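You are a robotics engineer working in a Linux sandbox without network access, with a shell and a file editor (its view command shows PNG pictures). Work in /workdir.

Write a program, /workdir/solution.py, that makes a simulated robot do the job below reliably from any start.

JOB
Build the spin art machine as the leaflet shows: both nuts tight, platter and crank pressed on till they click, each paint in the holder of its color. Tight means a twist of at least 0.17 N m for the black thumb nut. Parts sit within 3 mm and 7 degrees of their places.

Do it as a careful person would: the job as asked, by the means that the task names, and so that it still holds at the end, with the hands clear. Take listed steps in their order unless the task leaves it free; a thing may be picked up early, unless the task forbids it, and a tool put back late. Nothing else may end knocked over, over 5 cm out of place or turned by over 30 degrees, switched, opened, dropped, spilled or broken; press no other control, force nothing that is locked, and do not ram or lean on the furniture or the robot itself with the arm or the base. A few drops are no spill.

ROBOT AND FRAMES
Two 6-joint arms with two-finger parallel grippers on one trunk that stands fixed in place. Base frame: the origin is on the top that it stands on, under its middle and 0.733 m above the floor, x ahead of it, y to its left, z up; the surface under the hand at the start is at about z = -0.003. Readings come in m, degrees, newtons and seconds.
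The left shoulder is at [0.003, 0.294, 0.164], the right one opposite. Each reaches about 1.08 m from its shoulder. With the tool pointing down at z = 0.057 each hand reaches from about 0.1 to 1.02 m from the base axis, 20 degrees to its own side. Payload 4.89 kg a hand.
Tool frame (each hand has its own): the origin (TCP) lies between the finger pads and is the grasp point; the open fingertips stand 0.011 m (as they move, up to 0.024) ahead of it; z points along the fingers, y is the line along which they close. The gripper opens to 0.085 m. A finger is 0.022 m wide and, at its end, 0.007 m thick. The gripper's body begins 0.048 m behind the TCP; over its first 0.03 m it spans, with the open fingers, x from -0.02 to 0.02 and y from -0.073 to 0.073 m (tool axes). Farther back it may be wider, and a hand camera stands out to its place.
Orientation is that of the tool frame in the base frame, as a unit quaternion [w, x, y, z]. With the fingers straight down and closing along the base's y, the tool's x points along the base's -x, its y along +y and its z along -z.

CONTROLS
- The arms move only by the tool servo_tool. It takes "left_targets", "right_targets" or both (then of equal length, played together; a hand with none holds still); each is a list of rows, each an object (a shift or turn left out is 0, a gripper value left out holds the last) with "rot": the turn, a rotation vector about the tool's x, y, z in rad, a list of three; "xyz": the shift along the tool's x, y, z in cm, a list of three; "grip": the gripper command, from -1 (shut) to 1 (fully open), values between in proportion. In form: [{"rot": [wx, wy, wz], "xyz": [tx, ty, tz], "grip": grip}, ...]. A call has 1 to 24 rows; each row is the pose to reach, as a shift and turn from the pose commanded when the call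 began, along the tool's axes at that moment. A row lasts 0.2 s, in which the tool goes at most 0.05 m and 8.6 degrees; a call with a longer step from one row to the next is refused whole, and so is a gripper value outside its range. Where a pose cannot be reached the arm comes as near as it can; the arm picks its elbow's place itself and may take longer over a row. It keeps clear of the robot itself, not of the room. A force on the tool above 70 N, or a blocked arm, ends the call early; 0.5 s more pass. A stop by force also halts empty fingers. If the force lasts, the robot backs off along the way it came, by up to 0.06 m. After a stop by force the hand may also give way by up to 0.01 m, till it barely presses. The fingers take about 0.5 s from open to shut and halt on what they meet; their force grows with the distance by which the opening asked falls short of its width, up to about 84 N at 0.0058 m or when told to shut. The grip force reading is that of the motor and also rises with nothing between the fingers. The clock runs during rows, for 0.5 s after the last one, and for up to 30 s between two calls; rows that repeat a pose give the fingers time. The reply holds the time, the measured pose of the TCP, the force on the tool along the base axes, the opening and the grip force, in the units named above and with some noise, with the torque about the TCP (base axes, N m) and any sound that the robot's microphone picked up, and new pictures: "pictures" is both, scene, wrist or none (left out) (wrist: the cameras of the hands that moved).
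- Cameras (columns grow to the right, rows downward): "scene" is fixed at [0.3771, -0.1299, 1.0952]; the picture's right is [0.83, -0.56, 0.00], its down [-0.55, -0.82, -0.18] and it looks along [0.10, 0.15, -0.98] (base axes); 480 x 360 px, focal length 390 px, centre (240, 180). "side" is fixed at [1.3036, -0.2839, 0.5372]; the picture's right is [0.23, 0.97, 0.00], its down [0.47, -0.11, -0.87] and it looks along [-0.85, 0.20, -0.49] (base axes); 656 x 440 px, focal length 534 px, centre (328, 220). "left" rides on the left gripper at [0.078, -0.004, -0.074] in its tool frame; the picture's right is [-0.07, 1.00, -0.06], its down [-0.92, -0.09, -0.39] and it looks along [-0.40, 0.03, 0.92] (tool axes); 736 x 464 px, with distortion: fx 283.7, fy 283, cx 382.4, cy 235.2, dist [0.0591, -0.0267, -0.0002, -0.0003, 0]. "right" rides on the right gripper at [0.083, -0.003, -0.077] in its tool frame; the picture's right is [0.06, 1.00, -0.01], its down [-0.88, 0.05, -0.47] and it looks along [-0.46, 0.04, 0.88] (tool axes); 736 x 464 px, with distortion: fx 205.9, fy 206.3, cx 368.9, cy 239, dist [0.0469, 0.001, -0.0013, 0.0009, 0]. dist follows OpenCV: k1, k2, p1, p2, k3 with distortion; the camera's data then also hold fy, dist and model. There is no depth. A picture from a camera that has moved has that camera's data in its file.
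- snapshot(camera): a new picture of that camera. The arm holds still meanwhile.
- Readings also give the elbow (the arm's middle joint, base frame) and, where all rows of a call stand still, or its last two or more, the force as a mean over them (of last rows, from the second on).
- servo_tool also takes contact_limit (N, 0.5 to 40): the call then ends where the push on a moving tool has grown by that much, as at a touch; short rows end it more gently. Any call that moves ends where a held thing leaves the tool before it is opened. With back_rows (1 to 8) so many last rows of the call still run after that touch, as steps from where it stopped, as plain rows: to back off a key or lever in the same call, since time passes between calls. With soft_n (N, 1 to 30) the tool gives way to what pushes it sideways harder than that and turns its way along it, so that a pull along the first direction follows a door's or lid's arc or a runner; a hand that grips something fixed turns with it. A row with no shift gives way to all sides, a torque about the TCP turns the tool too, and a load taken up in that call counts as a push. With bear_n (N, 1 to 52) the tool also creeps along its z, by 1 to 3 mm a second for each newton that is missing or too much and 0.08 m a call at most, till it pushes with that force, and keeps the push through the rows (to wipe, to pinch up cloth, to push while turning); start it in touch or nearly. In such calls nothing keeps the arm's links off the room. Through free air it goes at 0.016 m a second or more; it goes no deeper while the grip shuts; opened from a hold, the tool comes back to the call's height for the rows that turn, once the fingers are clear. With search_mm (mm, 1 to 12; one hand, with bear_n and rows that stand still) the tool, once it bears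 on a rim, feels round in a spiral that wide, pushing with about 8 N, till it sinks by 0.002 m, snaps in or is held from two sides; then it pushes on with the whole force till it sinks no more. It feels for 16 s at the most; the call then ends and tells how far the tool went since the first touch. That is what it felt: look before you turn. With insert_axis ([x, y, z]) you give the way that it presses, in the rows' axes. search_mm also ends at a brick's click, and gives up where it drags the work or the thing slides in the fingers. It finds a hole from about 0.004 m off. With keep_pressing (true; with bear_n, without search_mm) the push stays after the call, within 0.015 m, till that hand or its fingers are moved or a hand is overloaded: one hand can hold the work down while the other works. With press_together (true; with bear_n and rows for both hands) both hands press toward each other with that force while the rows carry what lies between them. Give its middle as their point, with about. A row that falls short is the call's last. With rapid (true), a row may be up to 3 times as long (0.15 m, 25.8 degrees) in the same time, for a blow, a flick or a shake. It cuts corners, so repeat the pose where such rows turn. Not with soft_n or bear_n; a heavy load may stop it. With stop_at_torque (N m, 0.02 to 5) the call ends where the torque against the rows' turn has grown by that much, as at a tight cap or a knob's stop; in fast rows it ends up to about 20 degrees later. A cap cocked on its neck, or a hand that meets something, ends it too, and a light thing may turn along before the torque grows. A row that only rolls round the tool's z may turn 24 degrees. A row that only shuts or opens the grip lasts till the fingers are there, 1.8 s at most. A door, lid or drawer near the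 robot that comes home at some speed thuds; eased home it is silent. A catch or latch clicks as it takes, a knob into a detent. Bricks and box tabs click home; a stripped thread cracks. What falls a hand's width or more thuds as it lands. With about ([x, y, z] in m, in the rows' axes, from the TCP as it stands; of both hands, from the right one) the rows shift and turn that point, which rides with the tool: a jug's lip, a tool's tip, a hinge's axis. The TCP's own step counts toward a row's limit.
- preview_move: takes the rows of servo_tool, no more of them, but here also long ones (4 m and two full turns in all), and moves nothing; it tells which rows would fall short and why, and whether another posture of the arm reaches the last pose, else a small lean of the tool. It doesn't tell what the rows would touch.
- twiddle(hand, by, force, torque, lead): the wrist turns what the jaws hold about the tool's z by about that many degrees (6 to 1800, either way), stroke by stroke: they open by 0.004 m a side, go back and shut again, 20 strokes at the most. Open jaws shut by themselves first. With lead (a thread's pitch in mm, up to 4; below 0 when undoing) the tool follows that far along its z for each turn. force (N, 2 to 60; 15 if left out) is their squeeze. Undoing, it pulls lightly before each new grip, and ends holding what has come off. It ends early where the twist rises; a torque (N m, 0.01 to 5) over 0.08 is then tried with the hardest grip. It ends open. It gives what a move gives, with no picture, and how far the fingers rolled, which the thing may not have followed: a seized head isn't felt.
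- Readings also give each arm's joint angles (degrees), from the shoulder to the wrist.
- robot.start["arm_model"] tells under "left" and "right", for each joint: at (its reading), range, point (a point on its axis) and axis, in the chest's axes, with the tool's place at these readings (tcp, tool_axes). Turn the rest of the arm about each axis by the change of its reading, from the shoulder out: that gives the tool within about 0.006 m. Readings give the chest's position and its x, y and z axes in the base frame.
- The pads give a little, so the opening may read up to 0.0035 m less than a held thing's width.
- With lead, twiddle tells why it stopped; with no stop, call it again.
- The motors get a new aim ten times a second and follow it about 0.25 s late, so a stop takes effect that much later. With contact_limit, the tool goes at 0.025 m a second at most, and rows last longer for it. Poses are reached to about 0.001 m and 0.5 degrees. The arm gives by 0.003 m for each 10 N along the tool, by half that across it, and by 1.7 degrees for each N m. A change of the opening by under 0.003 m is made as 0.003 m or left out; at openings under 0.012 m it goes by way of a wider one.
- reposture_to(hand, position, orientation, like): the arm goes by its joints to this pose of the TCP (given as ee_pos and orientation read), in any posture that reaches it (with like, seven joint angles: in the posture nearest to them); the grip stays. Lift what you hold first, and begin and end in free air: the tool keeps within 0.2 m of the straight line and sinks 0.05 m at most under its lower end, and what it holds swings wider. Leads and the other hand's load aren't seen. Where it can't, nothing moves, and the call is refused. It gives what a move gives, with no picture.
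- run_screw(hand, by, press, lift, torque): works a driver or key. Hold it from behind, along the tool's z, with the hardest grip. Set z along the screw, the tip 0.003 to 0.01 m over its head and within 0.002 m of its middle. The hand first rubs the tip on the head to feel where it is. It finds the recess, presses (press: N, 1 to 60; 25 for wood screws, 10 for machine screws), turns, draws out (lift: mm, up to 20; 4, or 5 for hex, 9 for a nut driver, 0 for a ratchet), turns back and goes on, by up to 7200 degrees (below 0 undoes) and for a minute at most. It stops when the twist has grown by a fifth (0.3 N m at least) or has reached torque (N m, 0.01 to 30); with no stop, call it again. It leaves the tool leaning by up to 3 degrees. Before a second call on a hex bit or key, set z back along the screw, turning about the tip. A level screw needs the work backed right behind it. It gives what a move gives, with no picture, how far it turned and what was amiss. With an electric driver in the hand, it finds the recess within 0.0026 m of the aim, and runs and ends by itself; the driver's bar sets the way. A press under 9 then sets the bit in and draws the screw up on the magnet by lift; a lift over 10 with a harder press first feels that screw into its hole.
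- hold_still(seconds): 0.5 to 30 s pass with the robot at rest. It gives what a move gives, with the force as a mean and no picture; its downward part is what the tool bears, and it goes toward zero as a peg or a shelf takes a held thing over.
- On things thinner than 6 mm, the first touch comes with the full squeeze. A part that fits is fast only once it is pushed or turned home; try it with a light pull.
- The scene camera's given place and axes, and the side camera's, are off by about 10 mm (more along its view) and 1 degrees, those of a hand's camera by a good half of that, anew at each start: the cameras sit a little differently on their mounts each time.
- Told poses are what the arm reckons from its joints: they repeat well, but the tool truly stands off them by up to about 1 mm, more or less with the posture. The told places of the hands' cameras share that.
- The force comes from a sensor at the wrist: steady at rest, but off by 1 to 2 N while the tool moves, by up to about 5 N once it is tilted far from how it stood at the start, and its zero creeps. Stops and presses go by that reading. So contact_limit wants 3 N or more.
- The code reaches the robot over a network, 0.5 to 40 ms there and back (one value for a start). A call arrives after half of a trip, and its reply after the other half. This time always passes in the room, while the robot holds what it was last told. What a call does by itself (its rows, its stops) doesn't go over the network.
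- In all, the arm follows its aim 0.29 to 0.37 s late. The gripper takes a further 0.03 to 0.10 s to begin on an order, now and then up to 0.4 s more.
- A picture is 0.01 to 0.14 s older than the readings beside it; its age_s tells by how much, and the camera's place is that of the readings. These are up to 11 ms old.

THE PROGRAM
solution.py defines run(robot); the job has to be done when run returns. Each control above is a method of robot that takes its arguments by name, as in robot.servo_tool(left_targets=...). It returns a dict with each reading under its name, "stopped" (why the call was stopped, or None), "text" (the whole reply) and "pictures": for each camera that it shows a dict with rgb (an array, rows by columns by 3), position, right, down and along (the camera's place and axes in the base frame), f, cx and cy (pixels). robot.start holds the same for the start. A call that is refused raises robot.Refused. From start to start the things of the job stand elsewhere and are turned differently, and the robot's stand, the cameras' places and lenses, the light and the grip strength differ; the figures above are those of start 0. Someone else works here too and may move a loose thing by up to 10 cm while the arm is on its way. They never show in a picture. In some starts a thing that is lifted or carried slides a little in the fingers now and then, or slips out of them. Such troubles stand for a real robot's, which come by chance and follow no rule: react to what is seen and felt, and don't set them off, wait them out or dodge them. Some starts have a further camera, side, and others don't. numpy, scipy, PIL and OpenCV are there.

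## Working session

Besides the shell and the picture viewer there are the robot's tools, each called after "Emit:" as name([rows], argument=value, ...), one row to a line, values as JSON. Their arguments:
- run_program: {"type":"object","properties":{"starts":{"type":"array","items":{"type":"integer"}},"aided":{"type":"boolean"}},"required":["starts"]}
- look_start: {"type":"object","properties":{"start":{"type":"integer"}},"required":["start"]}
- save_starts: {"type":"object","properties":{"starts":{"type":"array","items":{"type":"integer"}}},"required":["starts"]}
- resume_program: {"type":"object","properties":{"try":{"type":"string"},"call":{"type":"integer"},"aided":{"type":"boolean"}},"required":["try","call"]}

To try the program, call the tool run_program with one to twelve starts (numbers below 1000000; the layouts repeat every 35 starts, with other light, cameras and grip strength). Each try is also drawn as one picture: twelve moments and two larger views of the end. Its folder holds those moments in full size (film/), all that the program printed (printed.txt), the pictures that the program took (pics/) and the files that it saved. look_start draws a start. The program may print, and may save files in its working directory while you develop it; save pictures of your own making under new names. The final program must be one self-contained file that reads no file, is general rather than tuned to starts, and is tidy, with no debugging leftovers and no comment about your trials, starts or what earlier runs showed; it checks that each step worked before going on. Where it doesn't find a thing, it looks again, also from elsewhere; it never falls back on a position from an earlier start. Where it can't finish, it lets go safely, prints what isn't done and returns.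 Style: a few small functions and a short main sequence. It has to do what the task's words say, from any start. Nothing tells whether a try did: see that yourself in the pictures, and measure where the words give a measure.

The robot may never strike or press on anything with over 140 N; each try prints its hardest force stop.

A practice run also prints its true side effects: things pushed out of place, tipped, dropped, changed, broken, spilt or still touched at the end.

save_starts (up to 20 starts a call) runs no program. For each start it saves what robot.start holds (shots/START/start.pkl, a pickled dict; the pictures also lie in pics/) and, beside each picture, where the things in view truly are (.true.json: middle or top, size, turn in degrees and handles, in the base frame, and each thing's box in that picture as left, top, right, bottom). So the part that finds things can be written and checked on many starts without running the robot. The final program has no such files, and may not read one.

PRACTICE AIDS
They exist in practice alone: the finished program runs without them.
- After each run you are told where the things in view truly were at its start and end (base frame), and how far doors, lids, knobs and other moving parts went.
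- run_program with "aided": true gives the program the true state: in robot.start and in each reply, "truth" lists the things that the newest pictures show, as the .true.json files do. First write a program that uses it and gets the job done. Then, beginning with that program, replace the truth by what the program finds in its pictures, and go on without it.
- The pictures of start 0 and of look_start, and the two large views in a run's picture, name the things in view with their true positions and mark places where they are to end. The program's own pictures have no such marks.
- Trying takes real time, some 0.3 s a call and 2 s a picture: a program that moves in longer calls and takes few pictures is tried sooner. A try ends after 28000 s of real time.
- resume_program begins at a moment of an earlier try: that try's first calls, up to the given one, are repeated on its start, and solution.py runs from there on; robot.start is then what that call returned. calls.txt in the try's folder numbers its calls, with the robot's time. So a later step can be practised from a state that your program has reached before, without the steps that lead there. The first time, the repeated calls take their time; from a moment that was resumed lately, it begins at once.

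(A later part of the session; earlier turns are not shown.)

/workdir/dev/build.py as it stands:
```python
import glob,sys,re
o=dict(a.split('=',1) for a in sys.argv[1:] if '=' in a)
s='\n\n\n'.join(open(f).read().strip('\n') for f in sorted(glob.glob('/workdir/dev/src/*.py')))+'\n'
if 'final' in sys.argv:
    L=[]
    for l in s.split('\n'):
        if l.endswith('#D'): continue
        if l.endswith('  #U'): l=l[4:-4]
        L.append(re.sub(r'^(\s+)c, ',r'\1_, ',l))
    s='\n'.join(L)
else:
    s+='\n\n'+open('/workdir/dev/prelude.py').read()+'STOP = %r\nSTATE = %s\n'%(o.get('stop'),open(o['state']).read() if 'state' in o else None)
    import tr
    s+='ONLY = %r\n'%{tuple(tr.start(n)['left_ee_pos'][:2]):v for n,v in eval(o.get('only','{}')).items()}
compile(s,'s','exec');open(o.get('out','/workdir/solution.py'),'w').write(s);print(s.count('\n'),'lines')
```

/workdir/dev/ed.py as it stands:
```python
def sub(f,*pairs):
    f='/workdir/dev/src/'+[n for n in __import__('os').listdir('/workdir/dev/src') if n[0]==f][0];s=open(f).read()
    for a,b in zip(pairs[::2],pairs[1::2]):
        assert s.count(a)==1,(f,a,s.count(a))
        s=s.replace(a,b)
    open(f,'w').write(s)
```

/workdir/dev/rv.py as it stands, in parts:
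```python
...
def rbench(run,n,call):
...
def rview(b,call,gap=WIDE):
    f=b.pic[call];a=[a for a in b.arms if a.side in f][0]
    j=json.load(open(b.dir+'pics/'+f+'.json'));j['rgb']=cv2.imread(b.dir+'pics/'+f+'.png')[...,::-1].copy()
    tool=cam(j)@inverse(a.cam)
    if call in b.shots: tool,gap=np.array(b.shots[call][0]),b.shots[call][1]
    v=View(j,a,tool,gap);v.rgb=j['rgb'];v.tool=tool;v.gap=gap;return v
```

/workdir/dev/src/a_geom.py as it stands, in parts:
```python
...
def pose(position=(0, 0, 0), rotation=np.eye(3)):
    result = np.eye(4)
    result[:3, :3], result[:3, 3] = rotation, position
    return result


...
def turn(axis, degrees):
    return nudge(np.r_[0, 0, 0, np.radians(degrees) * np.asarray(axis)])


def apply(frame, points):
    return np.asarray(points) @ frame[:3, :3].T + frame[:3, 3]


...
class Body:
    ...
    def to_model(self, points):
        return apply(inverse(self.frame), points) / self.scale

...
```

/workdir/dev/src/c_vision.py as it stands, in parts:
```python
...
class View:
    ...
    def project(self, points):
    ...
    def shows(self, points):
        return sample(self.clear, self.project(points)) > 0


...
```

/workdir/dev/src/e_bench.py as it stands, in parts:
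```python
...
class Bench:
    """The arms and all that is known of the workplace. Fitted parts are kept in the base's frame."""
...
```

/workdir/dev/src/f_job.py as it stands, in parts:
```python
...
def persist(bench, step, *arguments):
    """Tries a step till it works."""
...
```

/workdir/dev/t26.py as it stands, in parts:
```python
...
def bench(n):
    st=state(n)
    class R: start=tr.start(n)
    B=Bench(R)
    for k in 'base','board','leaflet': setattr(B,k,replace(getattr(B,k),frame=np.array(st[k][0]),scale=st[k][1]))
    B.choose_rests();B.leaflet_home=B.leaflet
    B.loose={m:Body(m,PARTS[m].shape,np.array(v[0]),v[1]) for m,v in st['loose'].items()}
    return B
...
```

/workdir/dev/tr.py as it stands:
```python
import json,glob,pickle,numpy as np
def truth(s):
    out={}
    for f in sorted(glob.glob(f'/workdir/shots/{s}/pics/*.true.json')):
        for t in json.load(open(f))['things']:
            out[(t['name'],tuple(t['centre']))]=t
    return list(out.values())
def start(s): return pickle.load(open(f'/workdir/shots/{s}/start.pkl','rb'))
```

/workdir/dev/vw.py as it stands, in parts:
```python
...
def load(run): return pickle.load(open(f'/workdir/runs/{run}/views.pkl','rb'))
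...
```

```bash
cd /workdir/dev; cat off.py vw.py; cat > leaf2.py <<'E'
from rv import *
import glob,sys
ims=[]
for d in sorted(glob.glob('/workdir/runs/01[56]_start*')):
    run,n=int(d.split('/')[-1][:3]),int(d.split('start')[1])
    k=min(int(f[5:-4]) for f in os.listdir(d) if f.startswith('state'))
    b=rbench(run,n,k)
    x,y=np.meshgrid(np.linspace(-.22,.22,330),np.linspace(.31,-.01,240))
    Pw=apply(b.leaflet_home.frame,np.stack([x,y,0*x],-1))
    best=None
    for c in b.pic:
        if c>k: break
        v=rview(b,c)
        q=Pw[::20,::20]
        sh=v.shows(q).mean()
        ar=cv2.contourArea(v.project(Pw[[0,0,-1,-1],[0,-1,-1,0]]).astype('f4'))
        front=(v.eye-b.leaflet_home.position)@b.leaflet_home.frame[:3,2]>0.05
        s=ar*sh**8*front
        if best is None or s>best[0]: best=(s,v)
    v=best[1]
    im=cv2.remap(v.rgb,v.project(Pw).astype('f4'),None,cv2.INTER_CUBIC)
    cv2.putText(im,str(n),(2,12),0,.45,(255,0,0),1)
    ims.append(im)
rows=[np.hstack(ims[i:i+5]+[0*ims[0]]*(5-len(ims[i:i+5]))) for i in range(0,len(ims),5)]
cv2.imwrite('v.png',np.vstack(rows)[...,::-1])
E
python leaf2.py
```

```text
import glob,time,pickle,sys
from vw import load,grid
import tr
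DBG=[];log=lambda *a,**k:DBG.append(" ".join(map(str,a)))
for f in sorted(glob.glob('/workdir/dev/src/*.py')): exec(compile(open(f).read(),f,'exec'))
RUNS={int(r.split('start')[1]):r.split('/')[-1] for r in glob.glob('/workdir/runs/009_*')+glob.glob('/workdir/runs/010_*')}
def data(n):
    class R: start=tr.start(n)
    D,T=load(RUNS[n]);arms={s:Arm(R,s) for s in('left','right')};V=[]
    try:
        for s,m in pickle.load(open('/workdir/dev/cal/%d.pkl'%n,'rb'))['mount'].items(): arms[s].mount=m*USECAL
    except FileNotFoundError: pass
    for d in D:
        if d['side']!='scene':
            v=View(d,arms[d['side']],d['tool'],d['gap']);v.tag=d['tag'];v.rgb=d['rgb'];v.tool=d['tool'];V.append(v)
    return V,T,arms
USECAL=1
def draw(v,bodies,at=None,r=None,size=300,gain=1.4):
    if at is None: k=1;o=np.zeros(2);sz=(736,464)
    else:
        r=r*v.focal[0]/norm(v.eye-at);k=size/2/r;o=size/2-k*v.project(np.array(at));sz=(size,size)
    im=cv2.warpAffine(np.clip(v.rgb*gain,0,255).astype('u1'),np.array([[k,0,o[0]],[0,k,o[1]]]),sz,flags=cv2.INTER_CUBIC)
    for b in bodies:
        W=b.to_world(b.edges(v.eye)[0]);W=W[~b.hides(W,v.eye)]
        for u in v.project(W)*k+o: cv2.circle(im,(int(u[0]*4),int(u[1]*4)),4,(255,0,255) if 'purple' not in b.name and 'red' not in b.name else (0,255,0),-1,shift=2)
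    return im
def setup(n):
    V,T,arms=data(n);C=pickle.load(open('/workdir/dev/cal/%d.pkl'%n,'rb'));g=lambda k:[t for t in T if k in t['name']][0]
    base=Body('base',BASE,*C['base']['left']);z=base.point(z=-15.7)[2]
    board=Body('board',BOARD,pose([*g('board')['centre'][:2],z])@turn(Z,g('board')['yaw']))
    for a in arms.values():
        pts=board.to_world(at_height(np.random.RandomState(0).uniform(-1,1,(400,2))*(400,150),0))
        a.grey=np.median(np.concatenate([sample(v.image,v.project(pts))[v.without([base]).shows(pts)] for v in V if v.arm is a and v.tag in('high','survey')]),0)
    return V,T,arms,base,board,C
import pickle,numpy as np,cv2
def load(run): return pickle.load(open(f'/workdir/runs/{run}/views.pkl','rb'))
def grid(ims,out='/workdir/dev/v.png',cols=3,gain=1.0):
    h=max(i.shape[0] for i in ims);w=max(i.shape[1] for i in ims)
    M=np.zeros((h*((len(ims)+cols-1)//cols),w*min(cols,len(ims)),3),np.uint8)
    for k,i in enumerate(ims): M[h*(k//cols):h*(k//cols)+i.shape[0],w*(k%cols):w*(k%cols)+i.shape[1]]=i
    cv2.imwrite(out,np.clip(M[...,::-1]*gain,0,255).astype(np.uint8))
def proj(v,X):
    R=np.array([v['right'],v['down'],v['along']]);K=np.array([[v['f'],0,v['cx']],[0,v.get('fy',v['f']),v['cy']],[0,0,1]])
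    return cv2.projectPoints((np.atleast_2d(X)-v['position'])@R.T,np.zeros(3),np.zeros(3),K,np.array(v.get('dist',np.zeros(5)),float))[0][:,0]
def crop(v,X,r,size=400):
    u=proj(v,X)[0];k=size/(2*r)
    return cv2.warpAffine(v['rgb'],np.array([[k,0,size/2-k*u[0]],[0,k,size/2-k*u[1]]]),(size,size),flags=cv2.INTER_CUBIC)
```

View /workdir/dev/v.png

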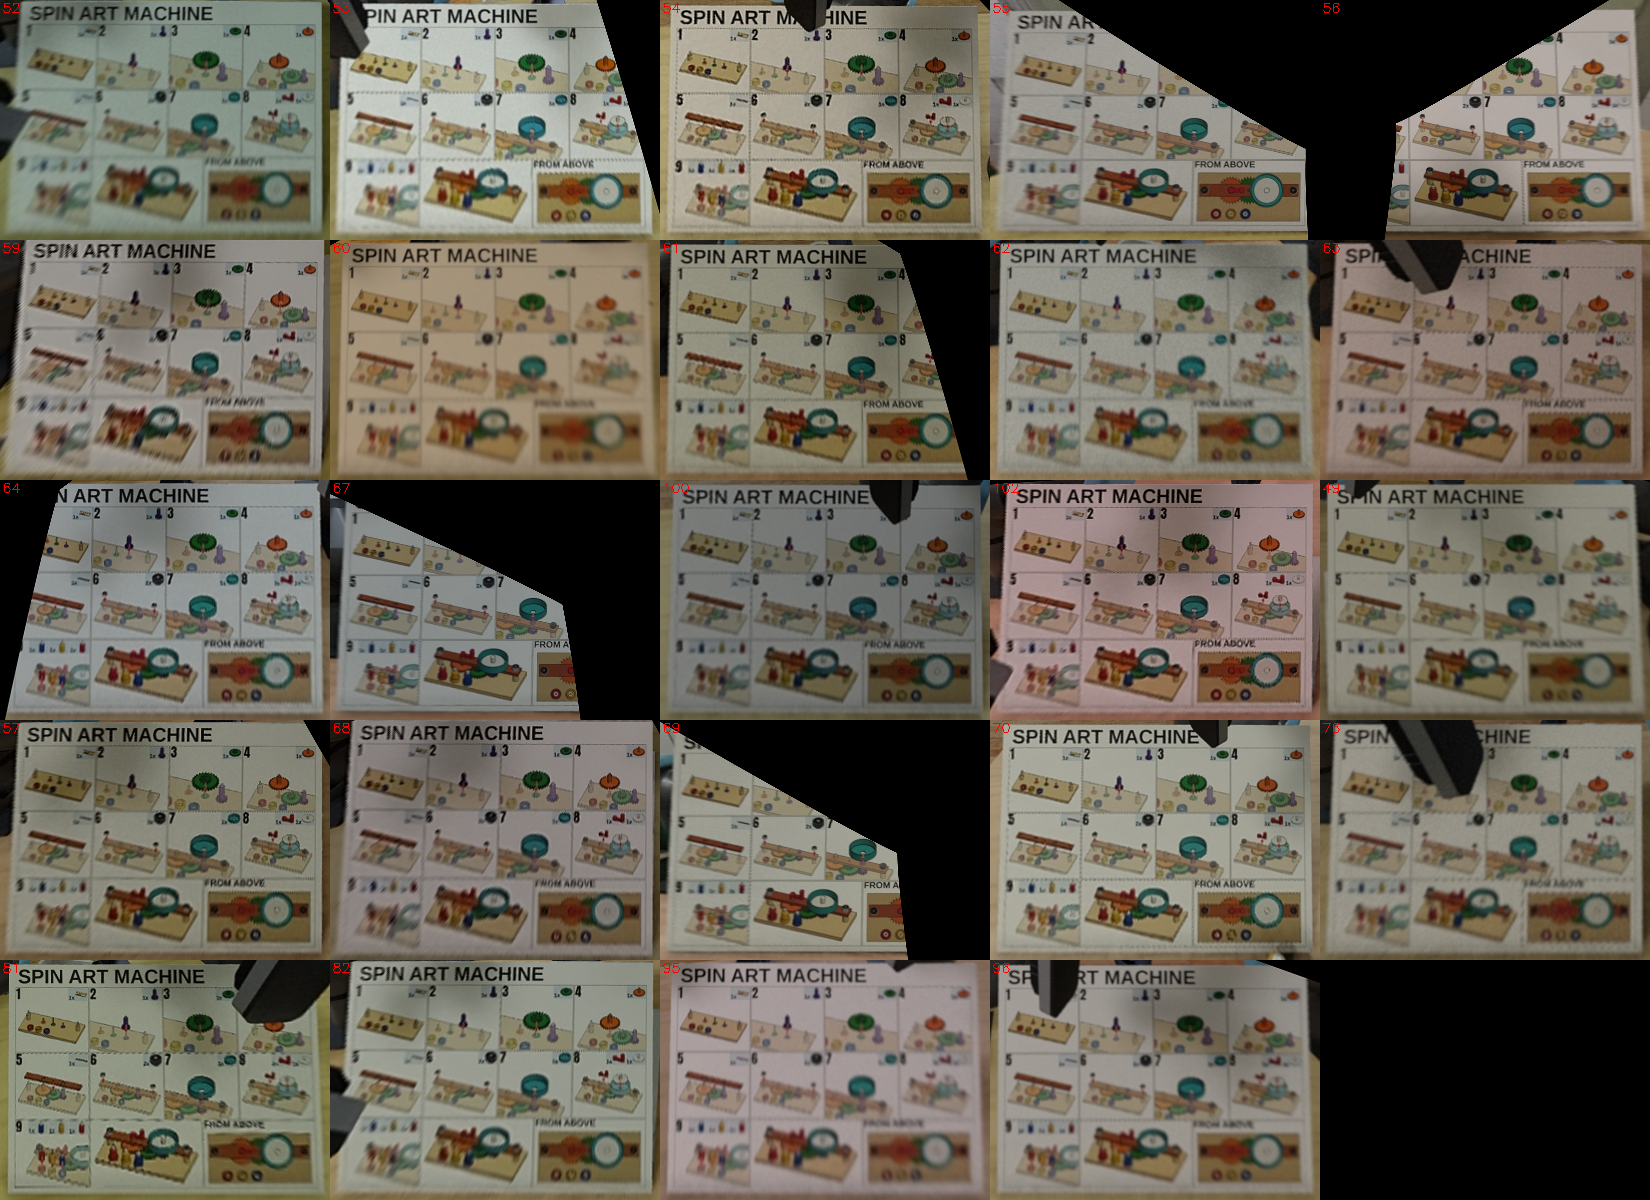

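```bash
cd /workdir/dev; cp -r src src_bak4; python - <<'E'
from ed import sub
sub('b', '''        points = np.concatenate([links, hand] + ([apply(tool, self.load.points(14))] if with_load and self.load else []))
''','''        carried = [apply(tool, self.load.points(14))] if with_load and self.load else []
        points = np.concatenate([links, hand, *carried])
''')
sub('e','''        for name, nut in zip(nuts, sorted((self.loose[n] for n in nuts), key=lambda n: self.base.to_model(n.middle)[0])):
''','''        along_base = sorted(map(self.loose.get, nuts), key=lambda nut: self.base.to_model(nut.middle)[0])
        for name, nut in zip(nuts, along_base):
''')
sub('f','''    places = [(prices[i], pose(spots[i]) @ turn(Z, yaw)) for i in np.argsort(prices)[:60:3] for yaw in range(0, 360, 20)]
''','''    places = [(prices[i], pose(spots[i]) @ turn(Z, yaw))
              for i in np.argsort(prices)[:60:3] for yaw in range(0, 360, 20)]
''','''        if bench.leaflet is not bench.leaflet_home:
            persist(bench, restore_leaflet)
    except Trouble:
        with suppress(Trouble):
            persist(bench, back_off)
    for arm in bench.arms:
        with suppress(Trouble):
            persist(bench, Bench.park, arm)
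''','''    except Trouble:
        with suppress(Trouble):
            persist(bench, back_off)
    left_to_do += clear_up(bench)
''','''STEPS = {''','''def clear_up(bench):
    """Puts the leaflet back if it was moved, and takes the hands clear. Gives what could not be done."""
    chores = [("putting the leaflet back", restore_leaflet)] * (bench.leaflet is not bench.leaflet_home)
    for chore, *step in chores + [(f"parking the {arm.side} arm", Bench.park, arm) for arm in bench.arms]:
        try:
            persist(bench, *step)
        except Trouble:
            yield chore


STEPS = {''')
E
python build.py final out=/tmp/final.py; awk 'length>120{print FILENAME": "FNR": "length}' /tmp/final.py; python build.py
```

```text
1578 lines
1673 lines
```

Emit:
run_program(starts=[105,110,124,135,114,117,137,138,107,118,106,108])

```text
start 105: the program ran to its end; ended at 1431 s after 579 calls; force stops 0; side effects: none; picture: runs/017_start105/film.png
truly, at the start (base frame, m): spin art base middle [0.417, -0.105, 0.042], turned 133.0 degrees; purple gear middle [0.763, -0.341, 0.037], turned -92.0 degrees; green gear middle [0.519, -0.31, 0.024], turned -52.0 degrees; orange gear middle [0.629, -0.385, 0.037], turned -52.0 degrees; gear bridge middle [0.527, -0.003, 0.014], turned 132.0 degrees; splash guard middle [0.174, 0.106, 0.023], turned 100.0 degrees; red paint dropper middle [0.112, 0.186, 0.037], turned -142.0 degrees; yellow paint dropper middle [0.265, -0.12, 0.037], turned 41.0 degrees; blue paint dropper middle [0.269, 0.288, 0.037], turned 160.0 degrees; black thumb nut middle [0.714, -0.121, 0.017], turned 7.0 degrees; black thumb nut middle [0.398, 0.157, 0.017], turned 133.0 degrees; white platter middle [0.176, 0.266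, 0.02], turned 119.0 degrees; red crank middle [0.802, -0.281, 0.017], turned 133.0 degrees; spin art leaflet middle [0.265, -0.317, 0.13], turned 129.0 degrees; grey work board middle [0.45, -0.075, 0.003], turned 133.0 degrees
truly, at the end (base frame, m): spin art base middle [0.417, -0.106, 0.042], turned 133.0 degrees; purple gear middle [0.368, -0.081, 0.052], turned 166.0 degrees; green gear middle [0.403, -0.119, 0.039], turned -141.0 degrees; orange gear middle [0.438, -0.157, 0.052], turned -69.0 degrees; gear bridge middle [0.403, -0.119, 0.059], turned -47.0 degrees; splash guard middle [0.368, -0.082, 0.078], turned -82.0 degrees; red paint dropper middle [0.516, -0.142, 0.052], turned 66.0 degrees; yellow paint dropper middle [0.488, -0.111, 0.052], turned -156.0 degrees; blue paint dropper middle [0.46, -0.08, 0.052], turned 142.0 degrees; black thumb nut middle [0.491, -0.214, 0.071], turned 135.0 degrees; black thumb nut middle [0.315, -0.025, 0.071], turned -24.0 degrees; white platter middle [0.368, -0.081, 0.085], turned -156.0 degrees; red crank middle [0.427, -0.146, 0.089], turned 135.0 degrees
Trying again: the crank has moved
The spin art machine is built.

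start 110: the program ran to its end; ended at 1292 s after 538 calls; force stops 0; side effects: none; picture: runs/017_start110/film.png
truly, at the start (base frame, m): spin art base middle [0.43, -0.066, 0.038], turned 141.0 degrees; purple gear middle [0.529, 0.116, 0.034], turned -15.0 degrees; green gear middle [0.594, -0.346, 0.02], turned -89.0 degrees; orange gear middle [0.785, -0.291, 0.034], turned 146.0 degrees; gear bridge middle [0.525, 0.051, 0.011], turned 140.0 degrees; splash guard middle [0.182, 0.072, 0.02], turned -171.0 degrees; red paint dropper middle [0.064, 0.119, 0.034], turned -75.0 degrees; yellow paint dropper middle [0.303, 0.134, 0.034], turned 141.0 degrees; blue paint dropper middle [0.437, 0.182, 0.034], turned -167.0 degrees; black thumb nut middle [0.59, 0.08, 0.013], turned -106.0 degrees; black thumb nut middle [0.473, 0.155, 0.013], turned -155.0 degrees; white platter middle [0.101, 0.23, 0.015], turned -140.0 degrees; red crank middle [0.648, -0.287, 0.014], turned -21.0 degrees; spin art leaflet middle [0.223, -0.263, 0.127], turned 137.0 degrees; grey work board middle [0.459, -0.031, 0.0], turned 141.0 degrees
truly, at the end (base frame, m): spin art base middle [0.428, -0.066, 0.038], turned 141.0 degrees; purple gear middle [0.377, -0.048, 0.049], turned -138.0 degrees; green gear middle [0.416, -0.08, 0.035], turned -55.0 degrees; orange gear middle [0.455, -0.112, 0.049], turned 120.0 degrees; gear bridge middle [0.416, -0.08, 0.055], turned -39.0 degrees; splash guard middle [0.376, -0.048, 0.074], turned 46.0 degrees; red paint dropper middle [0.53, -0.087, 0.049], turned -39.0 degrees; yellow paint dropper middle [0.497, -0.061, 0.049], turned 102.0 degrees; blue paint dropper middle [0.466, -0.034, 0.049],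 turned -175.0 degrees; black thumb nut middle [0.514, -0.16, 0.067], turned 8.0 degrees; black thumb nut middle [0.317, 0.0, 0.067], turned 63.0 degrees; white platter middle [0.377, -0.048, 0.081], turned -10.0 degrees; red crank middle [0.444, -0.103, 0.085], turned 142.0 degrees
The spin art machine is built.

start 124: the program ran to its end; ended at 2031 s after 901 calls; force stops 0; side effects: sa red paint on the floor; picture: runs/017_start124/film.png
truly, at the start (base frame, m): spin art base middle [0.413, -0.123, 0.037], turned 137.0 degrees; purple gear middle [0.537, 0.043, 0.033], turned 36.0 degrees; green gear middle [0.146, 0.187, 0.02], turned 168.0 degrees; orange gear middle [0.684, -0.338, 0.033], turned 144.0 degrees; gear bridge middle [0.516, -0.014, 0.01], turned 136.0 degrees; splash guard middle [0.205, 0.003, 0.019], turned 40.0 degrees; red paint dropper middle [0.206, 0.273, 0.033], turned -124.0 degrees; yellow paint dropper middle [0.125, 0.041, 0.033], turned -175.0 degrees; blue paint dropper middle [0.286, 0.19, 0.033], turned 96.0 degrees; black thumb nut middle [0.77, -0.194, 0.013], turned 116.0 degrees; black thumb nut middle [0.421, 0.187, 0.005], turned 113.0 degrees; white platter middle [0.531, -0.391, 0.017], turned 171.0 degrees; red crank middle [0.757, -0.381, 0.011], turned 127.0 degrees; spin art leaflet middle [0.185, -0.248, 0.126], turned 130.0 degrees; grey work board middle [0.444, -0.09, -0.001], turned 137.0 degrees
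truly, at the end (base frame, m): spin art base middle [0.405, -0.121, 0.037], turned 136.0 degrees; purple gear middle [0.356, -0.1, 0.048], turned 65.0 degrees; green gear middle [0.393, -0.135, 0.035], turned -84.0 degrees; orange gear middle [0.43, -0.17, 0.048], turned 98.0 degrees; gear bridge middle [0.393, -0.135, 0.055], turned -44.0 degrees; splash guard middle [0.356, -0.1, 0.073], turned -125.0 degrees; red paint dropper middle [0.654, 0.163, -0.72], turned -81.0 degrees; yellow paint dropper middle [0.125, 0.041, 0.033], turned -175.0 degrees; blue paint dropper middle [0.287, 0.19, 0.033], turned 96.0 degrees; black thumb nut middle [0.485, -0.224, 0.067], turned 136.0 degrees; black thumb nut middle [0.3, -0.046, 0.067], turned 2.0 degrees; white platter middle [0.356, -0.1, 0.081], turned 76.0 degrees; red crank middle [0.419, -0.16, 0.085], turned 138.0 degrees; grey work board middle [0.444, -0.09, -0.001], turned 137.0 degrees; spin art leaflet middle [0.185, -0.248, 0.126], turned 130.0 degrees
Trying again: something slipped out of the left hand
Trying again: something slipped out of the left hand
Trying again: the platter has slid in the fingers
Trying again: something slipped out of the left hand
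Trying again: something slipped out of the left hand
Trying again: the red paint is not to be found
Trying again: the red paint is not to be found

start 135: the program ran to its end; ended at 1462 s after 581 calls; force stops 0; side effects: none; picture: runs/017_start135/film.png
truly, at the start (base frame, m): spin art base middle [0.465, -0.108, 0.042], turned 136.0 degrees; purple gear middle [0.844, -0.184, 0.038], turned 141.0 degrees; green gear middle [0.193, 0.227, 0.024], turned 62.0 degrees; orange gear middle [0.762, -0.393, 0.038], turned 139.0 degrees; gear bridge middle [0.569, 0.0, 0.014], turned 135.0 degrees; splash guard middle [0.25, 0.045, 0.023], turned 2.0 degrees; red paint dropper middle [0.296, 0.255, 0.038], turned -54.0 degrees; yellow paint dropper middle [0.148, 0.101, 0.038], turned 134.0 degrees; blue paint dropper middle [0.376, 0.265, 0.038], turned -89.0 degrees; black thumb nut middle [0.867, -0.268, 0.017], turned 109.0 degrees; black thumb nut middle [0.235, 0.305, 0.009], turned -134.0 degrees; white platter middle [0.598, -0.346, 0.022], turned -150.0 degrees; red crank middle [0.84, -0.332, 0.015], turned 136.0 degrees; spin art leaflet middle [0.275, -0.326, 0.13], turned 133.0 degrees; grey work board middle [0.496, -0.076, 0.003], turned 136.0 degrees
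truly, at the end (base frame, m): spin art base middle [0.465, -0.111, 0.042], turned 136.0 degrees; purple gear middle [0.415, -0.088, 0.053], turned 32.0 degrees; green gear middle [0.451, -0.124, 0.039], turned -61.0 degrees; orange gear middle [0.488, -0.16, 0.053], turned 20.0 degrees; gear bridge middle [0.452, -0.124, 0.059], turned -44.0 degrees; splash guard middle [0.415, -0.088, 0.078], turned -175.0 degrees; red paint dropper middle [0.566, -0.14, 0.053], turned -99.0 degrees; yellow paint dropper middle [0.536, -0.112, 0.053], turned 0.0 degrees; blue paint dropper middle [0.506, -0.082, 0.053], turned -72.0 degrees; black thumb nut middle [0.544, -0.214, 0.071], turned 45.0 degrees; black thumb nut middle [0.359, -0.035, 0.071], turned 144.0 degrees; white platter middle [0.415, -0.088, 0.086], turned 75.0 degrees; red crank middle [0.477, -0.15, 0.089], turned 138.0 degrees
The spin art machine is built.

start 114: the program ran to its end; ended at 1362 s after 605 calls; force stops 0; side effects: none; picture: runs/017_start114/film.png
truly, at the start (base frame, m): spin art base middle [0.517, 0.011, 0.043], turned 89.0 degrees; purple gear middle [0.571, -0.407, 0.039], turned 177.0 degrees; green gear middle [0.482, -0.217, 0.025], turned 0.0 degrees; orange gear middle [0.543, -0.335, 0.039], turned 96.0 degrees; gear bridge middle [0.667, 0.009, 0.015], turned 88.0 degrees; splash guard middle [0.476, 0.249, 0.024], turned -158.0 degrees; red paint dropper middle [0.447, 0.374, 0.039], turned -36.0 degrees; yellow paint dropper middle [0.418, 0.153, 0.039], turned 65.0 degrees; blue paint dropper middle [0.619, 0.388, 0.039], turned 90.0 degrees; black thumb nut middle [0.754, -0.089, 0.009], turned -85.0 degrees; black thumb nut middle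 [0.727, 0.377, 0.017], turned -133.0 degrees; white platter middle [0.556, 0.412, 0.022], turned 44.0 degrees; red crank middle [0.723, -0.354, 0.013], turned -136.0 degrees; grey work board middle [0.562, 0.01, 0.004], turned 89.0 degrees; spin art leaflet middle [0.219, 0.064, 0.13], turned 102.0 degrees
truly, at the end (base frame, m): spin art base middle [0.518, 0.011, 0.043], turned 89.0 degrees; purple gear middle [0.5, 0.064, 0.054], turned -65.0 degrees; green gear middle [0.499, 0.012, 0.04], turned -61.0 degrees; orange gear middle [0.498, -0.041, 0.054], turned -131.0 degrees; gear bridge middle [0.5, 0.012, 0.061], turned 89.0 degrees; splash guard middle [0.5, 0.064, 0.08], turned -159.0 degrees; red paint dropper middle [0.567, -0.086, 0.054], turned -8.0 degrees; yellow paint dropper middle [0.567, -0.043, 0.054], turned 124.0 degrees; blue paint dropper middle [0.568, 0.001, 0.054], turned 44.0 degrees; black thumb nut middle [0.497, -0.12, 0.073], turned -44.0 degrees; black thumb nut middle [0.501, 0.144, 0.073], turned -163.0 degrees; white platter middle [0.5, 0.064, 0.088], turned 118.0 degrees; red crank middle [0.499, -0.025, 0.092], turned 88.0 degrees
Trying again: the leaflet is not back in its place
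The spin art machine is built.

start 117: the simulator could not run this start; take another

start 137: the program ran to its end; ended at 1602 s after 675 calls; force stops 0; side effects: none; picture: runs/017_start137/film.png
truly, at the start (base frame, m): spin art base middle [0.433, 0.004, 0.038], turned 92.0 degrees; purple gear middle [0.635, -0.059, 0.034], turned -20.0 degrees; green gear middle [0.367, -0.207, 0.02], turned 87.0 degrees; orange gear middle [0.478, -0.444, 0.022], turned 108.0 degrees; gear bridge middle [0.583, 0.009, 0.01], turned 91.0 degrees; splash guard middle [0.374, 0.23, 0.019], turned 150.0 degrees; red paint dropper middle [0.45, 0.474, 0.004], turned 7.0 degrees; yellow paint dropper middle [0.5, 0.449, 0.022], turned 98.0 degrees; blue paint dropper middle [0.632, 0.385, 0.034], turned 61.0 degrees; black thumb nut middle [0.57, -0.313, 0.013], turned 45.0 degrees; black thumb nut middle [0.662, 0.094, 0.005], turned -99.0 degrees; white platter middle [0.354, 0.404, 0.017], turned -117.0 degrees; red crank middle [0.624, -0.28, 0.013], turned 145.0 degrees; grey work board middle [0.478, 0.006, -0.001], turned 92.0 degrees; spin art leaflet middle [0.174, -0.015, 0.126], turned 92.0 degrees
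truly, at the end (base frame, m): spin art base middle [0.433, 0.005, 0.038], turned 92.0 degrees; purple gear middle [0.412, 0.056, 0.049], turned -95.0 degrees; green gear middle [0.414, 0.004, 0.035], turned -3.0 degrees; orange gear middle [0.416, -0.048, 0.049], turned -64.0 degrees; gear bridge middle [0.415, 0.003, 0.055], turned -88.0 degrees; splash guard middle [0.412, 0.055, 0.074], turned 168.0 degrees; red paint dropper middle [0.487, -0.089, 0.049], turned -123.0 degrees; yellow paint dropper middle [0.484, -0.046, 0.049], turned -97.0 degrees; blue paint dropper middle [0.483, -0.003, 0.049], turned -109.0 degrees; black thumb nut middle [0.419, -0.126, 0.068], turned 105.0 degrees; black thumb nut middle [0.409, 0.134, 0.068], turned -35.0 degrees; white platter middle [0.412, 0.056, 0.082], turned 35.0 degrees; red crank middle [0.416, -0.033, 0.086], turned 91.0 degrees
Trying again: something slipped out of the left hand
Trying again: something slipped out of the left hand
The spin art machine is built.

start 138: the program ran to its end; ended at 1317 s after 541 calls; force stops 0; side effects: none; picture: runs/017_start138/film.png
truly, at the start (base frame, m): spin art base middle [0.517, -0.038, 0.039], turned 85.0 degrees; purple gear middle [0.394, -0.259, 0.035], turned -97.0 degrees; green gear middle [0.463, -0.315, 0.021], turned -110.0 degrees; orange gear middle [0.508, -0.484, 0.023], turned 75.0 degrees; gear bridge middle [0.667, -0.05, 0.01], turned 84.0 degrees; splash guard middle [0.496, 0.222, 0.02], turned 112.0 degrees; red paint dropper middle [0.469, 0.3, 0.035], turned -107.0 degrees; yellow paint dropper middle [0.648, 0.403, 0.023], turned 95.0 degrees; blue paint dropper middle [0.735, 0.139, 0.035], turned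 -93.0 degrees; black thumb nut middle [0.717, -0.416, 0.004], turned 111.0 degrees; black thumb nut middle [0.748, 0.284, 0.013], turned -171.0 degrees; white platter middle [0.65, 0.336, 0.018], turned 171.0 degrees; red crank middle [0.624, -0.409, 0.014], turned -134.0 degrees; grey work board middle [0.562, -0.042, 0.0], turned 85.0 degrees; spin art leaflet middle [0.239, 0.057, 0.126], turned 77.0 degrees
truly, at the end (base frame, m): spin art base middle [0.519, -0.037, 0.039], turned 86.0 degrees; purple gear middle [0.504, 0.017, 0.05], turned -122.0 degrees; green gear middle [0.499, -0.036, 0.036], turned 167.0 degrees; orange gear middle [0.496, -0.089, 0.05], turned -109.0 degrees; gear bridge middle [0.5, -0.035, 0.057], turned 86.0 degrees; splash guard middle [0.504, 0.017, 0.076], turned 122.0 degrees; red paint dropper middle [0.562, -0.138, 0.05], turned -18.0 degrees; yellow paint dropper middle [0.565, -0.094, 0.05], turned 61.0 degrees; blue paint dropper middle [0.569, -0.051, 0.05], turned 9.0 degrees; black thumb nut middle [0.49, -0.168, 0.069], turned 152.0 degrees; black thumb nut middle [0.509, 0.096, 0.069], turned 43.0 degrees; white platter middle [0.504, 0.017, 0.084], turned 133.0 degrees; red crank middle [0.497, -0.073, 0.088], turned 85.0 degrees
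Trying again: the platter has moved
The spin art machine is built.

start 107: the program ran to its end; ended at 1254 s after 544 calls; force stops 0; side effects: none; picture: runs/017_start107/film.png
truly, at the start (base frame, m): spin art base middle [0.534, -0.066, 0.036], turned 86.0 degrees; purple gear middle [0.694, -0.374, 0.032], turned -94.0 degrees; green gear middle [0.436, -0.318, 0.018], turned 142.0 degrees; orange gear middle [0.461, -0.443, 0.032], turned -127.0 degrees; gear bridge middle [0.684, -0.077, 0.007], turned 85.0 degrees; splash guard middle [0.511, 0.18, 0.017], turned 10.0 degrees; red paint dropper middle [0.724, 0.243, 0.032], turned 117.0 degrees; yellow paint dropper middle [0.753, 0.026, 0.032], turned -123.0 degrees; blue paint dropper middle [0.821, 0.175, 0.002], turned -94.0 degrees; black thumb nut middle [0.731, -0.085, 0.01], turned -133.0 degrees; black thumb nut middle [0.665, 0.354, 0.01], turned 62.0 degrees; white platter middle [0.744, 0.356, 0.014], turned -14.0 degrees; red crank middle [0.69, -0.416, 0.011], turned 9.0 degrees; grey work board middle [0.579, -0.07, -0.003], turned 86.0 degrees; spin art leaflet middle [0.247, 0.04, 0.123], turned 82.0 degrees
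truly, at the end (base frame, m): spin art base middle [0.534, -0.066, 0.036], turned 86.0 degrees; purple gear middle [0.518, -0.012, 0.047], turned -75.0 degrees; green gear middle [0.515, -0.065, 0.033], turned -127.0 degrees; orange gear middle [0.511, -0.118, 0.047], turned 125.0 degrees; gear bridge middle [0.515, -0.065, 0.054], turned -94.0 degrees; splash guard middle [0.518, -0.012, 0.074], turned 37.0 degrees; red paint dropper middle [0.578, -0.167, 0.047], turned 53.0 degrees; yellow paint dropper middle [0.581, -0.123, 0.047], turned -173.0 degrees; blue paint dropper middle [0.584, -0.08, 0.047], turned -14.0 degrees; black thumb nut middle [0.505, -0.198, 0.067], turned 140.0 degrees; black thumb nut middle [0.523, 0.068, 0.067], turned 176.0 degrees; white platter middle [0.518, -0.012, 0.082], turned -6.0 degrees; red crank middle [0.512, -0.103, 0.085], turned 87.0 degrees
Trying again: the orange gear has moved
The spin art machine is built.

start 118: the program ran to its end; ended at 1760 s after 901 calls; force stops 0; side effects: none; picture: runs/017_start118/film.png
truly, at the start (base frame, m): spin art base middle [0.506, -0.056, 0.039], turned 91.0 degrees; purple gear middle [0.715, -0.327, 0.035], turned 84.0 degrees; green gear middle [0.567, 0.33, 0.02], turned 11.0 degrees; orange gear middle [0.47, -0.405, 0.035], turned 46.0 degrees; gear bridge middle [0.656, -0.053, 0.01], turned 90.0 degrees; splash guard middle [0.47, 0.236, 0.02], turned -57.0 degrees; red paint dropper middle [0.41, 0.317, 0.035], turned 38.0 degrees; yellow paint dropper middle [0.345, 0.079, 0.005], turned -85.0 degrees; blue paint dropper middle [0.636, 0.356, 0.035], turned 120.0 degrees; black thumb nut middle [0.674, -0.374, 0.013], turned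 -123.0 degrees; black thumb nut middle [0.726, 0.293, 0.001], turned 59.0 degrees; white platter middle [0.397, -0.262, 0.018], turned -143.0 degrees; red crank middle [0.641, -0.468, 0.013], turned 76.0 degrees; grey work board middle [0.551, -0.055, -0.001], turned 91.0 degrees; spin art leaflet middle [0.208, 0.005, 0.126], turned 87.0 degrees
truly, at the end (base frame, m): spin art base middle [0.506, -0.056, 0.039], turned 92.0 degrees; purple gear middle [0.485, -0.003, 0.051], turned 49.0 degrees; green gear middle [0.486, -0.057, 0.036], turned 23.0 degrees; orange gear middle [0.488, -0.111, 0.051], turned -87.0 degrees; gear bridge middle [0.486, -0.056, 0.057], turned -89.0 degrees; splash guard middle [0.485, -0.003, 0.077], turned -10.0 degrees; red paint dropper middle [0.56, -0.154, 0.051], turned -52.0 degrees; yellow paint dropper middle [0.345, 0.079, 0.005], turned -85.0 degrees; blue paint dropper middle [0.637, 0.356, 0.035], turned 120.0 degrees; black thumb nut middle [0.49, -0.192, 0.07], turned 15.0 degrees; black thumb nut middle [0.483, 0.079, 0.07], turned -21.0 degrees; white platter middle [0.485, -0.003, 0.085], turned 114.0 degrees; red crank middle [0.487, -0.095, 0.089], turned 92.0 degrees; purple t-shirt middle [0.355, 0.495, 0.025], its own corners (two of the hem, then the upper outer ends) [[0.442, 0.505, -0.006], [0.368, 0.49, -0.006], [0.307, 0.593, -0.006], [0.415, 0.421, -0.006]], the middle of its top edge [0.267, 0.52, -0.005], 21% lying open; grey work board middle [0.552, -0.055, -0.001], turned 91.0 degrees; spin art leaflet middle [0.208, 0.005, 0.126], turned 87.0 degrees
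Trying again: the fingers met something on their way to the second nut
Trying again: the fingers met something on their way to the second nut
Trying again: something slipped out of the right hand
Trying again: something slipped out of the left hand
Trying again: the red paint is not to be found
Trying again: the red paint is not to be found

start 106: the program ran to its end; ended at 1472 s after 652 calls; force stops 0; side effects: none; picture: runs/017_start106/film.png
truly, at the start (base frame, m): spin art base middle [0.513, -0.049, 0.036], turned 89.0 degrees; purple gear middle [0.715, -0.01, 0.032], turned -29.0 degrees; green gear middle [0.418, -0.24, 0.019], turned 26.0 degrees; orange gear middle [0.707, -0.458, 0.032], turned 51.0 degrees; gear bridge middle [0.662, -0.052, 0.009], turned 88.0 degrees; splash guard middle [0.48, 0.222, 0.018], turned 164.0 degrees; red paint dropper middle [0.414, 0.095, 0.032], turned -43.0 degrees; yellow paint dropper middle [0.397, 0.051, 0.032], turned -10.0 degrees; blue paint dropper middle [0.695, 0.287, 0.032], turned -112.0 degrees; black thumb nut middle [0.44, -0.395, 0.012], turned 77.0 degrees; black thumb nut middle [0.459, 0.305, 0.012], turned 98.0 degrees; white platter middle [0.681, 0.353, 0.016], turned -159.0 degrees; red crank middle [0.641, -0.339, 0.012], turned -154.0 degrees; spin art leaflet middle [0.206, -0.103, 0.125], turned 78.0 degrees; grey work board middle [0.558, -0.05, -0.002], turned 89.0 degrees
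truly, at the end (base frame, m): spin art base middle [0.5, -0.055, 0.036], turned 91.0 degrees; purple gear middle [0.481, -0.005, 0.047], turned -151.0 degrees; green gear middle [0.482, -0.056, 0.033], turned 117.0 degrees; orange gear middle [0.483, -0.106, 0.047], turned 53.0 degrees; gear bridge middle [0.482, -0.056, 0.053], turned -89.0 degrees; splash guard middle [0.48, -0.005, 0.072], turned -180.0 degrees; red paint dropper middle [0.551, -0.147, 0.047], turned 153.0 degrees; yellow paint dropper middle [0.55, -0.105, 0.047], turned -158.0 degrees; blue paint dropper middle [0.549, -0.063, 0.047], turned 39.0 degrees; black thumb nut middle [0.485, -0.183, 0.065], turned -35.0 degrees; black thumb nut middle [0.479, 0.071, 0.065], turned 113.0 degrees; white platter middle [0.481, -0.005, 0.079], turned 8.0 degrees; red crank middle [0.483, -0.091, 0.083], turned 91.0 degrees
Trying again: the green gear has moved
Trying again: the leaflet is not back in its place
The spin art machine is built.

start 108: the program ran to its end; ended at 1531 s after 639 calls; force stops 0; side effects: none; picture: runs/017_start108/film.png
truly, at the start (base frame, m): spin art base middle [0.521, -0.057, 0.036], turned 91.0 degrees; purple gear middle [0.345, -0.352, 0.003], turned -168.0 degrees; green gear middle [0.496, -0.294, 0.018], turned -35.0 degrees; orange gear middle [0.467, -0.428, 0.032], turned -134.0 degrees; gear bridge middle [0.671, -0.053, 0.008], turned 90.0 degrees; splash guard middle [0.462, 0.182, 0.018], turned -173.0 degrees; red paint dropper middle [0.557, 0.369, 0.032], turned 70.0 degrees; yellow paint dropper middle [0.462, 0.321, 0.032], turned -121.0 degrees; blue paint dropper middle [0.653, 0.371, 0.032], turned -19.0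 degrees; black thumb nut middle [0.737, -0.274, 0.011], turned -179.0 degrees; black thumb nut middle [0.702, 0.345, 0.011], turned -122.0 degrees; white platter middle [0.529, 0.304, 0.016], turned 91.0 degrees; red crank middle [0.656, -0.335, 0.011], turned 170.0 degrees; grey work board middle [0.566, -0.056, -0.003], turned 91.0 degrees; spin art leaflet middle [0.268, -0.093, 0.124], turned 88.0 degrees
truly, at the end (base frame, m): spin art base middle [0.521, -0.056, 0.036], turned 92.0 degrees; purple gear middle [0.5, -0.004, 0.048], turned 30.0 degrees; green gear middle [0.502, -0.057, 0.034], turned 76.0 degrees; orange gear middle [0.503, -0.11, 0.048], turned 82.0 degrees; gear bridge middle [0.501, -0.057, 0.054], turned 92.0 degrees; splash guard middle [0.5, -0.003, 0.074], turned -141.0 degrees; red paint dropper middle [0.574, -0.152, 0.048], turned 101.0 degrees; yellow paint dropper middle [0.573, -0.109, 0.048], turned -104.0 degrees; blue paint dropper middle [0.571, -0.064, 0.048], turned -152.0 degrees; black thumb nut middle [0.505, -0.19, 0.067], turned -86.0 degrees; black thumb nut middle [0.497, 0.076, 0.067], turned 134.0 degrees; white platter middle [0.5, -0.004, 0.082], turned 153.0 degrees; red crank middle [0.503, -0.094, 0.086], turned 91.0 degrees
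Trying again: the purple gear cannot be held right
The spin art machine is built.
```

```bash
cd /workdir/runs; grep -n -A70 "===== red paint" 017_start124/log.txt | cut -c1-170 | head -100
```

```text
287: 525 1366 ===== red paint
288- 525 1366 inspect [0.206 0.272 0.006] left cost 5 dist 0.11 [-0.12  0.21 -0.97]
289- 533 1380   seek red paint [0.204 0.274] 0.66 (array([0.2065, 0.2724, 0.0335]), 0)
290- 533 1380 grasp red paint at [0.2065 0.2724 0.0056] tilt 0 left cost 3.6 pitch -12 tooltilt 12 gripz 18 crowd 0.0 leaf 0
291- 538 1393   before grasp 0.64 [-0.1  0.   0. ] [o075]
292- 539 1396   short by 0.1 None
293- 540 1398   gap 22.2 of 22.2 20.1 [-0.8  0.   0.3]
294- 543 1406 TROUBLE something slipped out of the left hand
295- 545 1409 inspect [ 0.43  -0.022  0.006] right cost 5 dist 0.11 [-0. -0. -1.]
296- 553 1424    up 0.16 any 0.51 t60
297- 553 1424   seek red paint [0.408 0.006] 0.51 (array([ 0.4055, -0.005 ,  0.0241]), 60)
298- 553 1424 grasp red paint at [0.4134 0.0132 0.0143] tilt 60 left cost 9.7 pitch 45 tooltilt 15 gripz 18 crowd 0.0 leaf 0
299- 556 1438   before grasp 0.25 [ 0.4 -0.8  0. ] [o076]
300- 557 1441   short by -0.4 None
301- 558 1442   gap 22.2 of 22.2 20.1 [-0.4  0.4 -0.6]
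302- 560 1445 TROUBLE something slipped out of the left hand
303- 562 1449     heard thud
304- 562 1449 inspect [ 0.406 -0.005  0.006] right cost 5 dist 0.11 [-0. -0. -1.]
305- 570 1464    up 0.00 any 0.01 t38
306- 570 1464   seek red paint [ 0.42  -0.146] 0.01 (array([ 0.4218, -0.1589,  0.0644]), 38)
307- 570 1464    up 0.00 any 0.03 t125
308- 570 1464   seek red paint [ 0.316 -0.054] 0.03 (array([ 0.3073, -0.0719,  0.0774]), 125)
309- 570 1464    up 0.00 any 0.01 t86
310- 570 1464   seek red paint [ 0.292 -0.074] 0.03 (array([ 0.3073, -0.0719,  0.0774]), 125)
311- 570 1464 inspect [ 0.453 -0.039  0.006] right cost 5 dist 0.30 [-0. -0. -1.]
312- 579 1489 inspect [ 0.67  -0.246  0.006] right cost 11 dist 0.30 [ 0.21 -0.12 -0.97]
313- 588 1500 inspect [0.236 0.168 0.006] left cost 3 dist 0.30 [-0. -0. -1.]
314- 598 1518    up 0.01 any 0.01 t92
315- 598 1518   seek red paint [ 0.404 -0.162] 0.01 (array([ 0.3948, -0.1436,  0.0521]), 92)
316- 598 1518    up 0.00 any 0.01 t90
317- 598 1518   seek red paint [ 0.316 -0.046] 0.01 (array([ 0.3948, -0.1436,  0.0521]), 92)
318- 598 1518    up 0.00 any 0.00 t85
319- 598 1518   seek red paint [ 0.472 -0.214] 0.01 (array([ 0.3948, -0.1436,  0.0521]), 92)
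320- 598 1518   seek yellow paint [0.124 0.042] 0.67 (array([0.1253, 0.0408, 0.0338]), 0)
321- 598 1518   seek blue paint [0.284 0.19 ] 0.66 (array([0.2866, 0.1896, 0.0337]), 0)
322- 598 1518 inspect [ 0.408 -0.088  0.006] right cost 5 dist 0.30 [-0. -0. -1.]
323- 609 1540 inspect [ 0.625 -0.295  0.006] right cost 10 dist 0.30 [ 0.39 -0.23 -0.89]
324- 618 1550 inspect [0.191 0.119 0.006] left cost 3 dist 0.30 [-0. -0. -1.]
325- 628 1568    up 0.00 any 0.00 t99
326- 628 1568   seek red paint [ 0.412 -0.17 ] 0.00 (array([ 0.4087, -0.1834,  0.039 ]), 99)
327- 628 1568    up 0.00 any 0.00 t103
328- 628 1568   seek red paint [ 0.596 -0.618] 0.00 (array([ 0.4087, -0.1834,  0.039 ]), 99)
329- 628 1568    up 0.01 any 0.01 t92
330- 628 1568   seek red paint [ 0.316 -0.05 ] 0.01 (array([ 0.2956, -0.048 ,  0.049 ]), 0)
331- 628 1568    up 0.00 any 0.00 t7
332- 628 1568   seek red paint [ 0.468 -0.218] 0.01 (array([ 0.2956, -0.048 ,  0.049 ]), 0)
333- 628 1568    up 0.00 any 0.00 t90
334- 628 1568   seek red paint [ 0.564 -0.646] 0.01 (array([ 0.2956, -0.048 ,  0.049 ]), 0)
335- 628 1568   seek yellow paint [0.124 0.042] 0.58 (array([0.1251, 0.0406, 0.034 ]), 0)
336- 628 1568   seek blue paint [0.284 0.19 ] 0.69 (array([0.2862, 0.1897, 0.0337]), 0)
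337- 628 1568 inspect [ 0.464 -0.077  0.006] right cost 5 dist 0.30 [-0. -0. -1.]
338- 638 1589 inspect [ 0.681 -0.284  0.006] right cost 11 dist 0.30 [ 0.39 -0.23 -0.89]
339- 647 1599 inspect [0.247 0.131 0.006] left cost 3 dist 0.30 [-0. -0. -1.]
340- 657 1616    up 0.00 any 0.00 t90
341- 657 1616   seek red paint [ 0.316 -0.046] 0.00 (array([ 0.312 , -0.0493,  0.0568]), 90)
342- 657 1616    up 0.00 any 0.00 t15
343- 657 1616   seek red paint [ 0.468 -0.214] 0.00 (array([ 0.312 , -0.0493,  0.0568]), 90)
344- 657 1616    up 0.00 any 0.00 t90
345- 657 1616   seek red paint [ 0.716 -0.618] 0.00 (array([ 0.312 , -0.0493,  0.0568]), 90)
346- 657 1616    up 0.00 any 0.00 t93
347- 657 1616   seek red paint [ 0.628 -0.59 ] 0.00 (array([ 0.312 , -0.0493,  0.0568]), 90)
348- 657 1616   seek yellow paint [0.124 0.042] 0.67 (array([0.1253, 0.0405, 0.0341]), 0)
349- 657 1616   seek blue paint [0.284 0.19 ] 0.68 (array([0.2865, 0.1894, 0.0339]), 0)
350- 657 1616 inspect [ 0.416 -0.12   0.006] right cost 5 dist 0.30 [-0. -0. -1.]
351- 667 1636 inspect [ 0.633 -0.327  0.006] right cost 12 dist 0.30 [ 0.39 -0.23 -0.89]
352- 676 1646 inspect [0.199 0.087 0.006] left cost 4 dist 0.30 [-0. -0. -1.]
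353- 686 1664    up 0.00 any 0.00 t90
354- 686 1664   seek red paint [ 0.412 -0.17 ] 0.00 (array([ 0.4074, -0.1868,  0.0113]), 90)
355- 686 1664    up 0.00 any 0.00 t87
356- 686 1664   seek red paint [ 0.596 -0.618] 0.00 (array([ 0.4074, -0.1868,  0.0113]), 90)
357- 686 1664    up 0.00 any 0.00 t89
```

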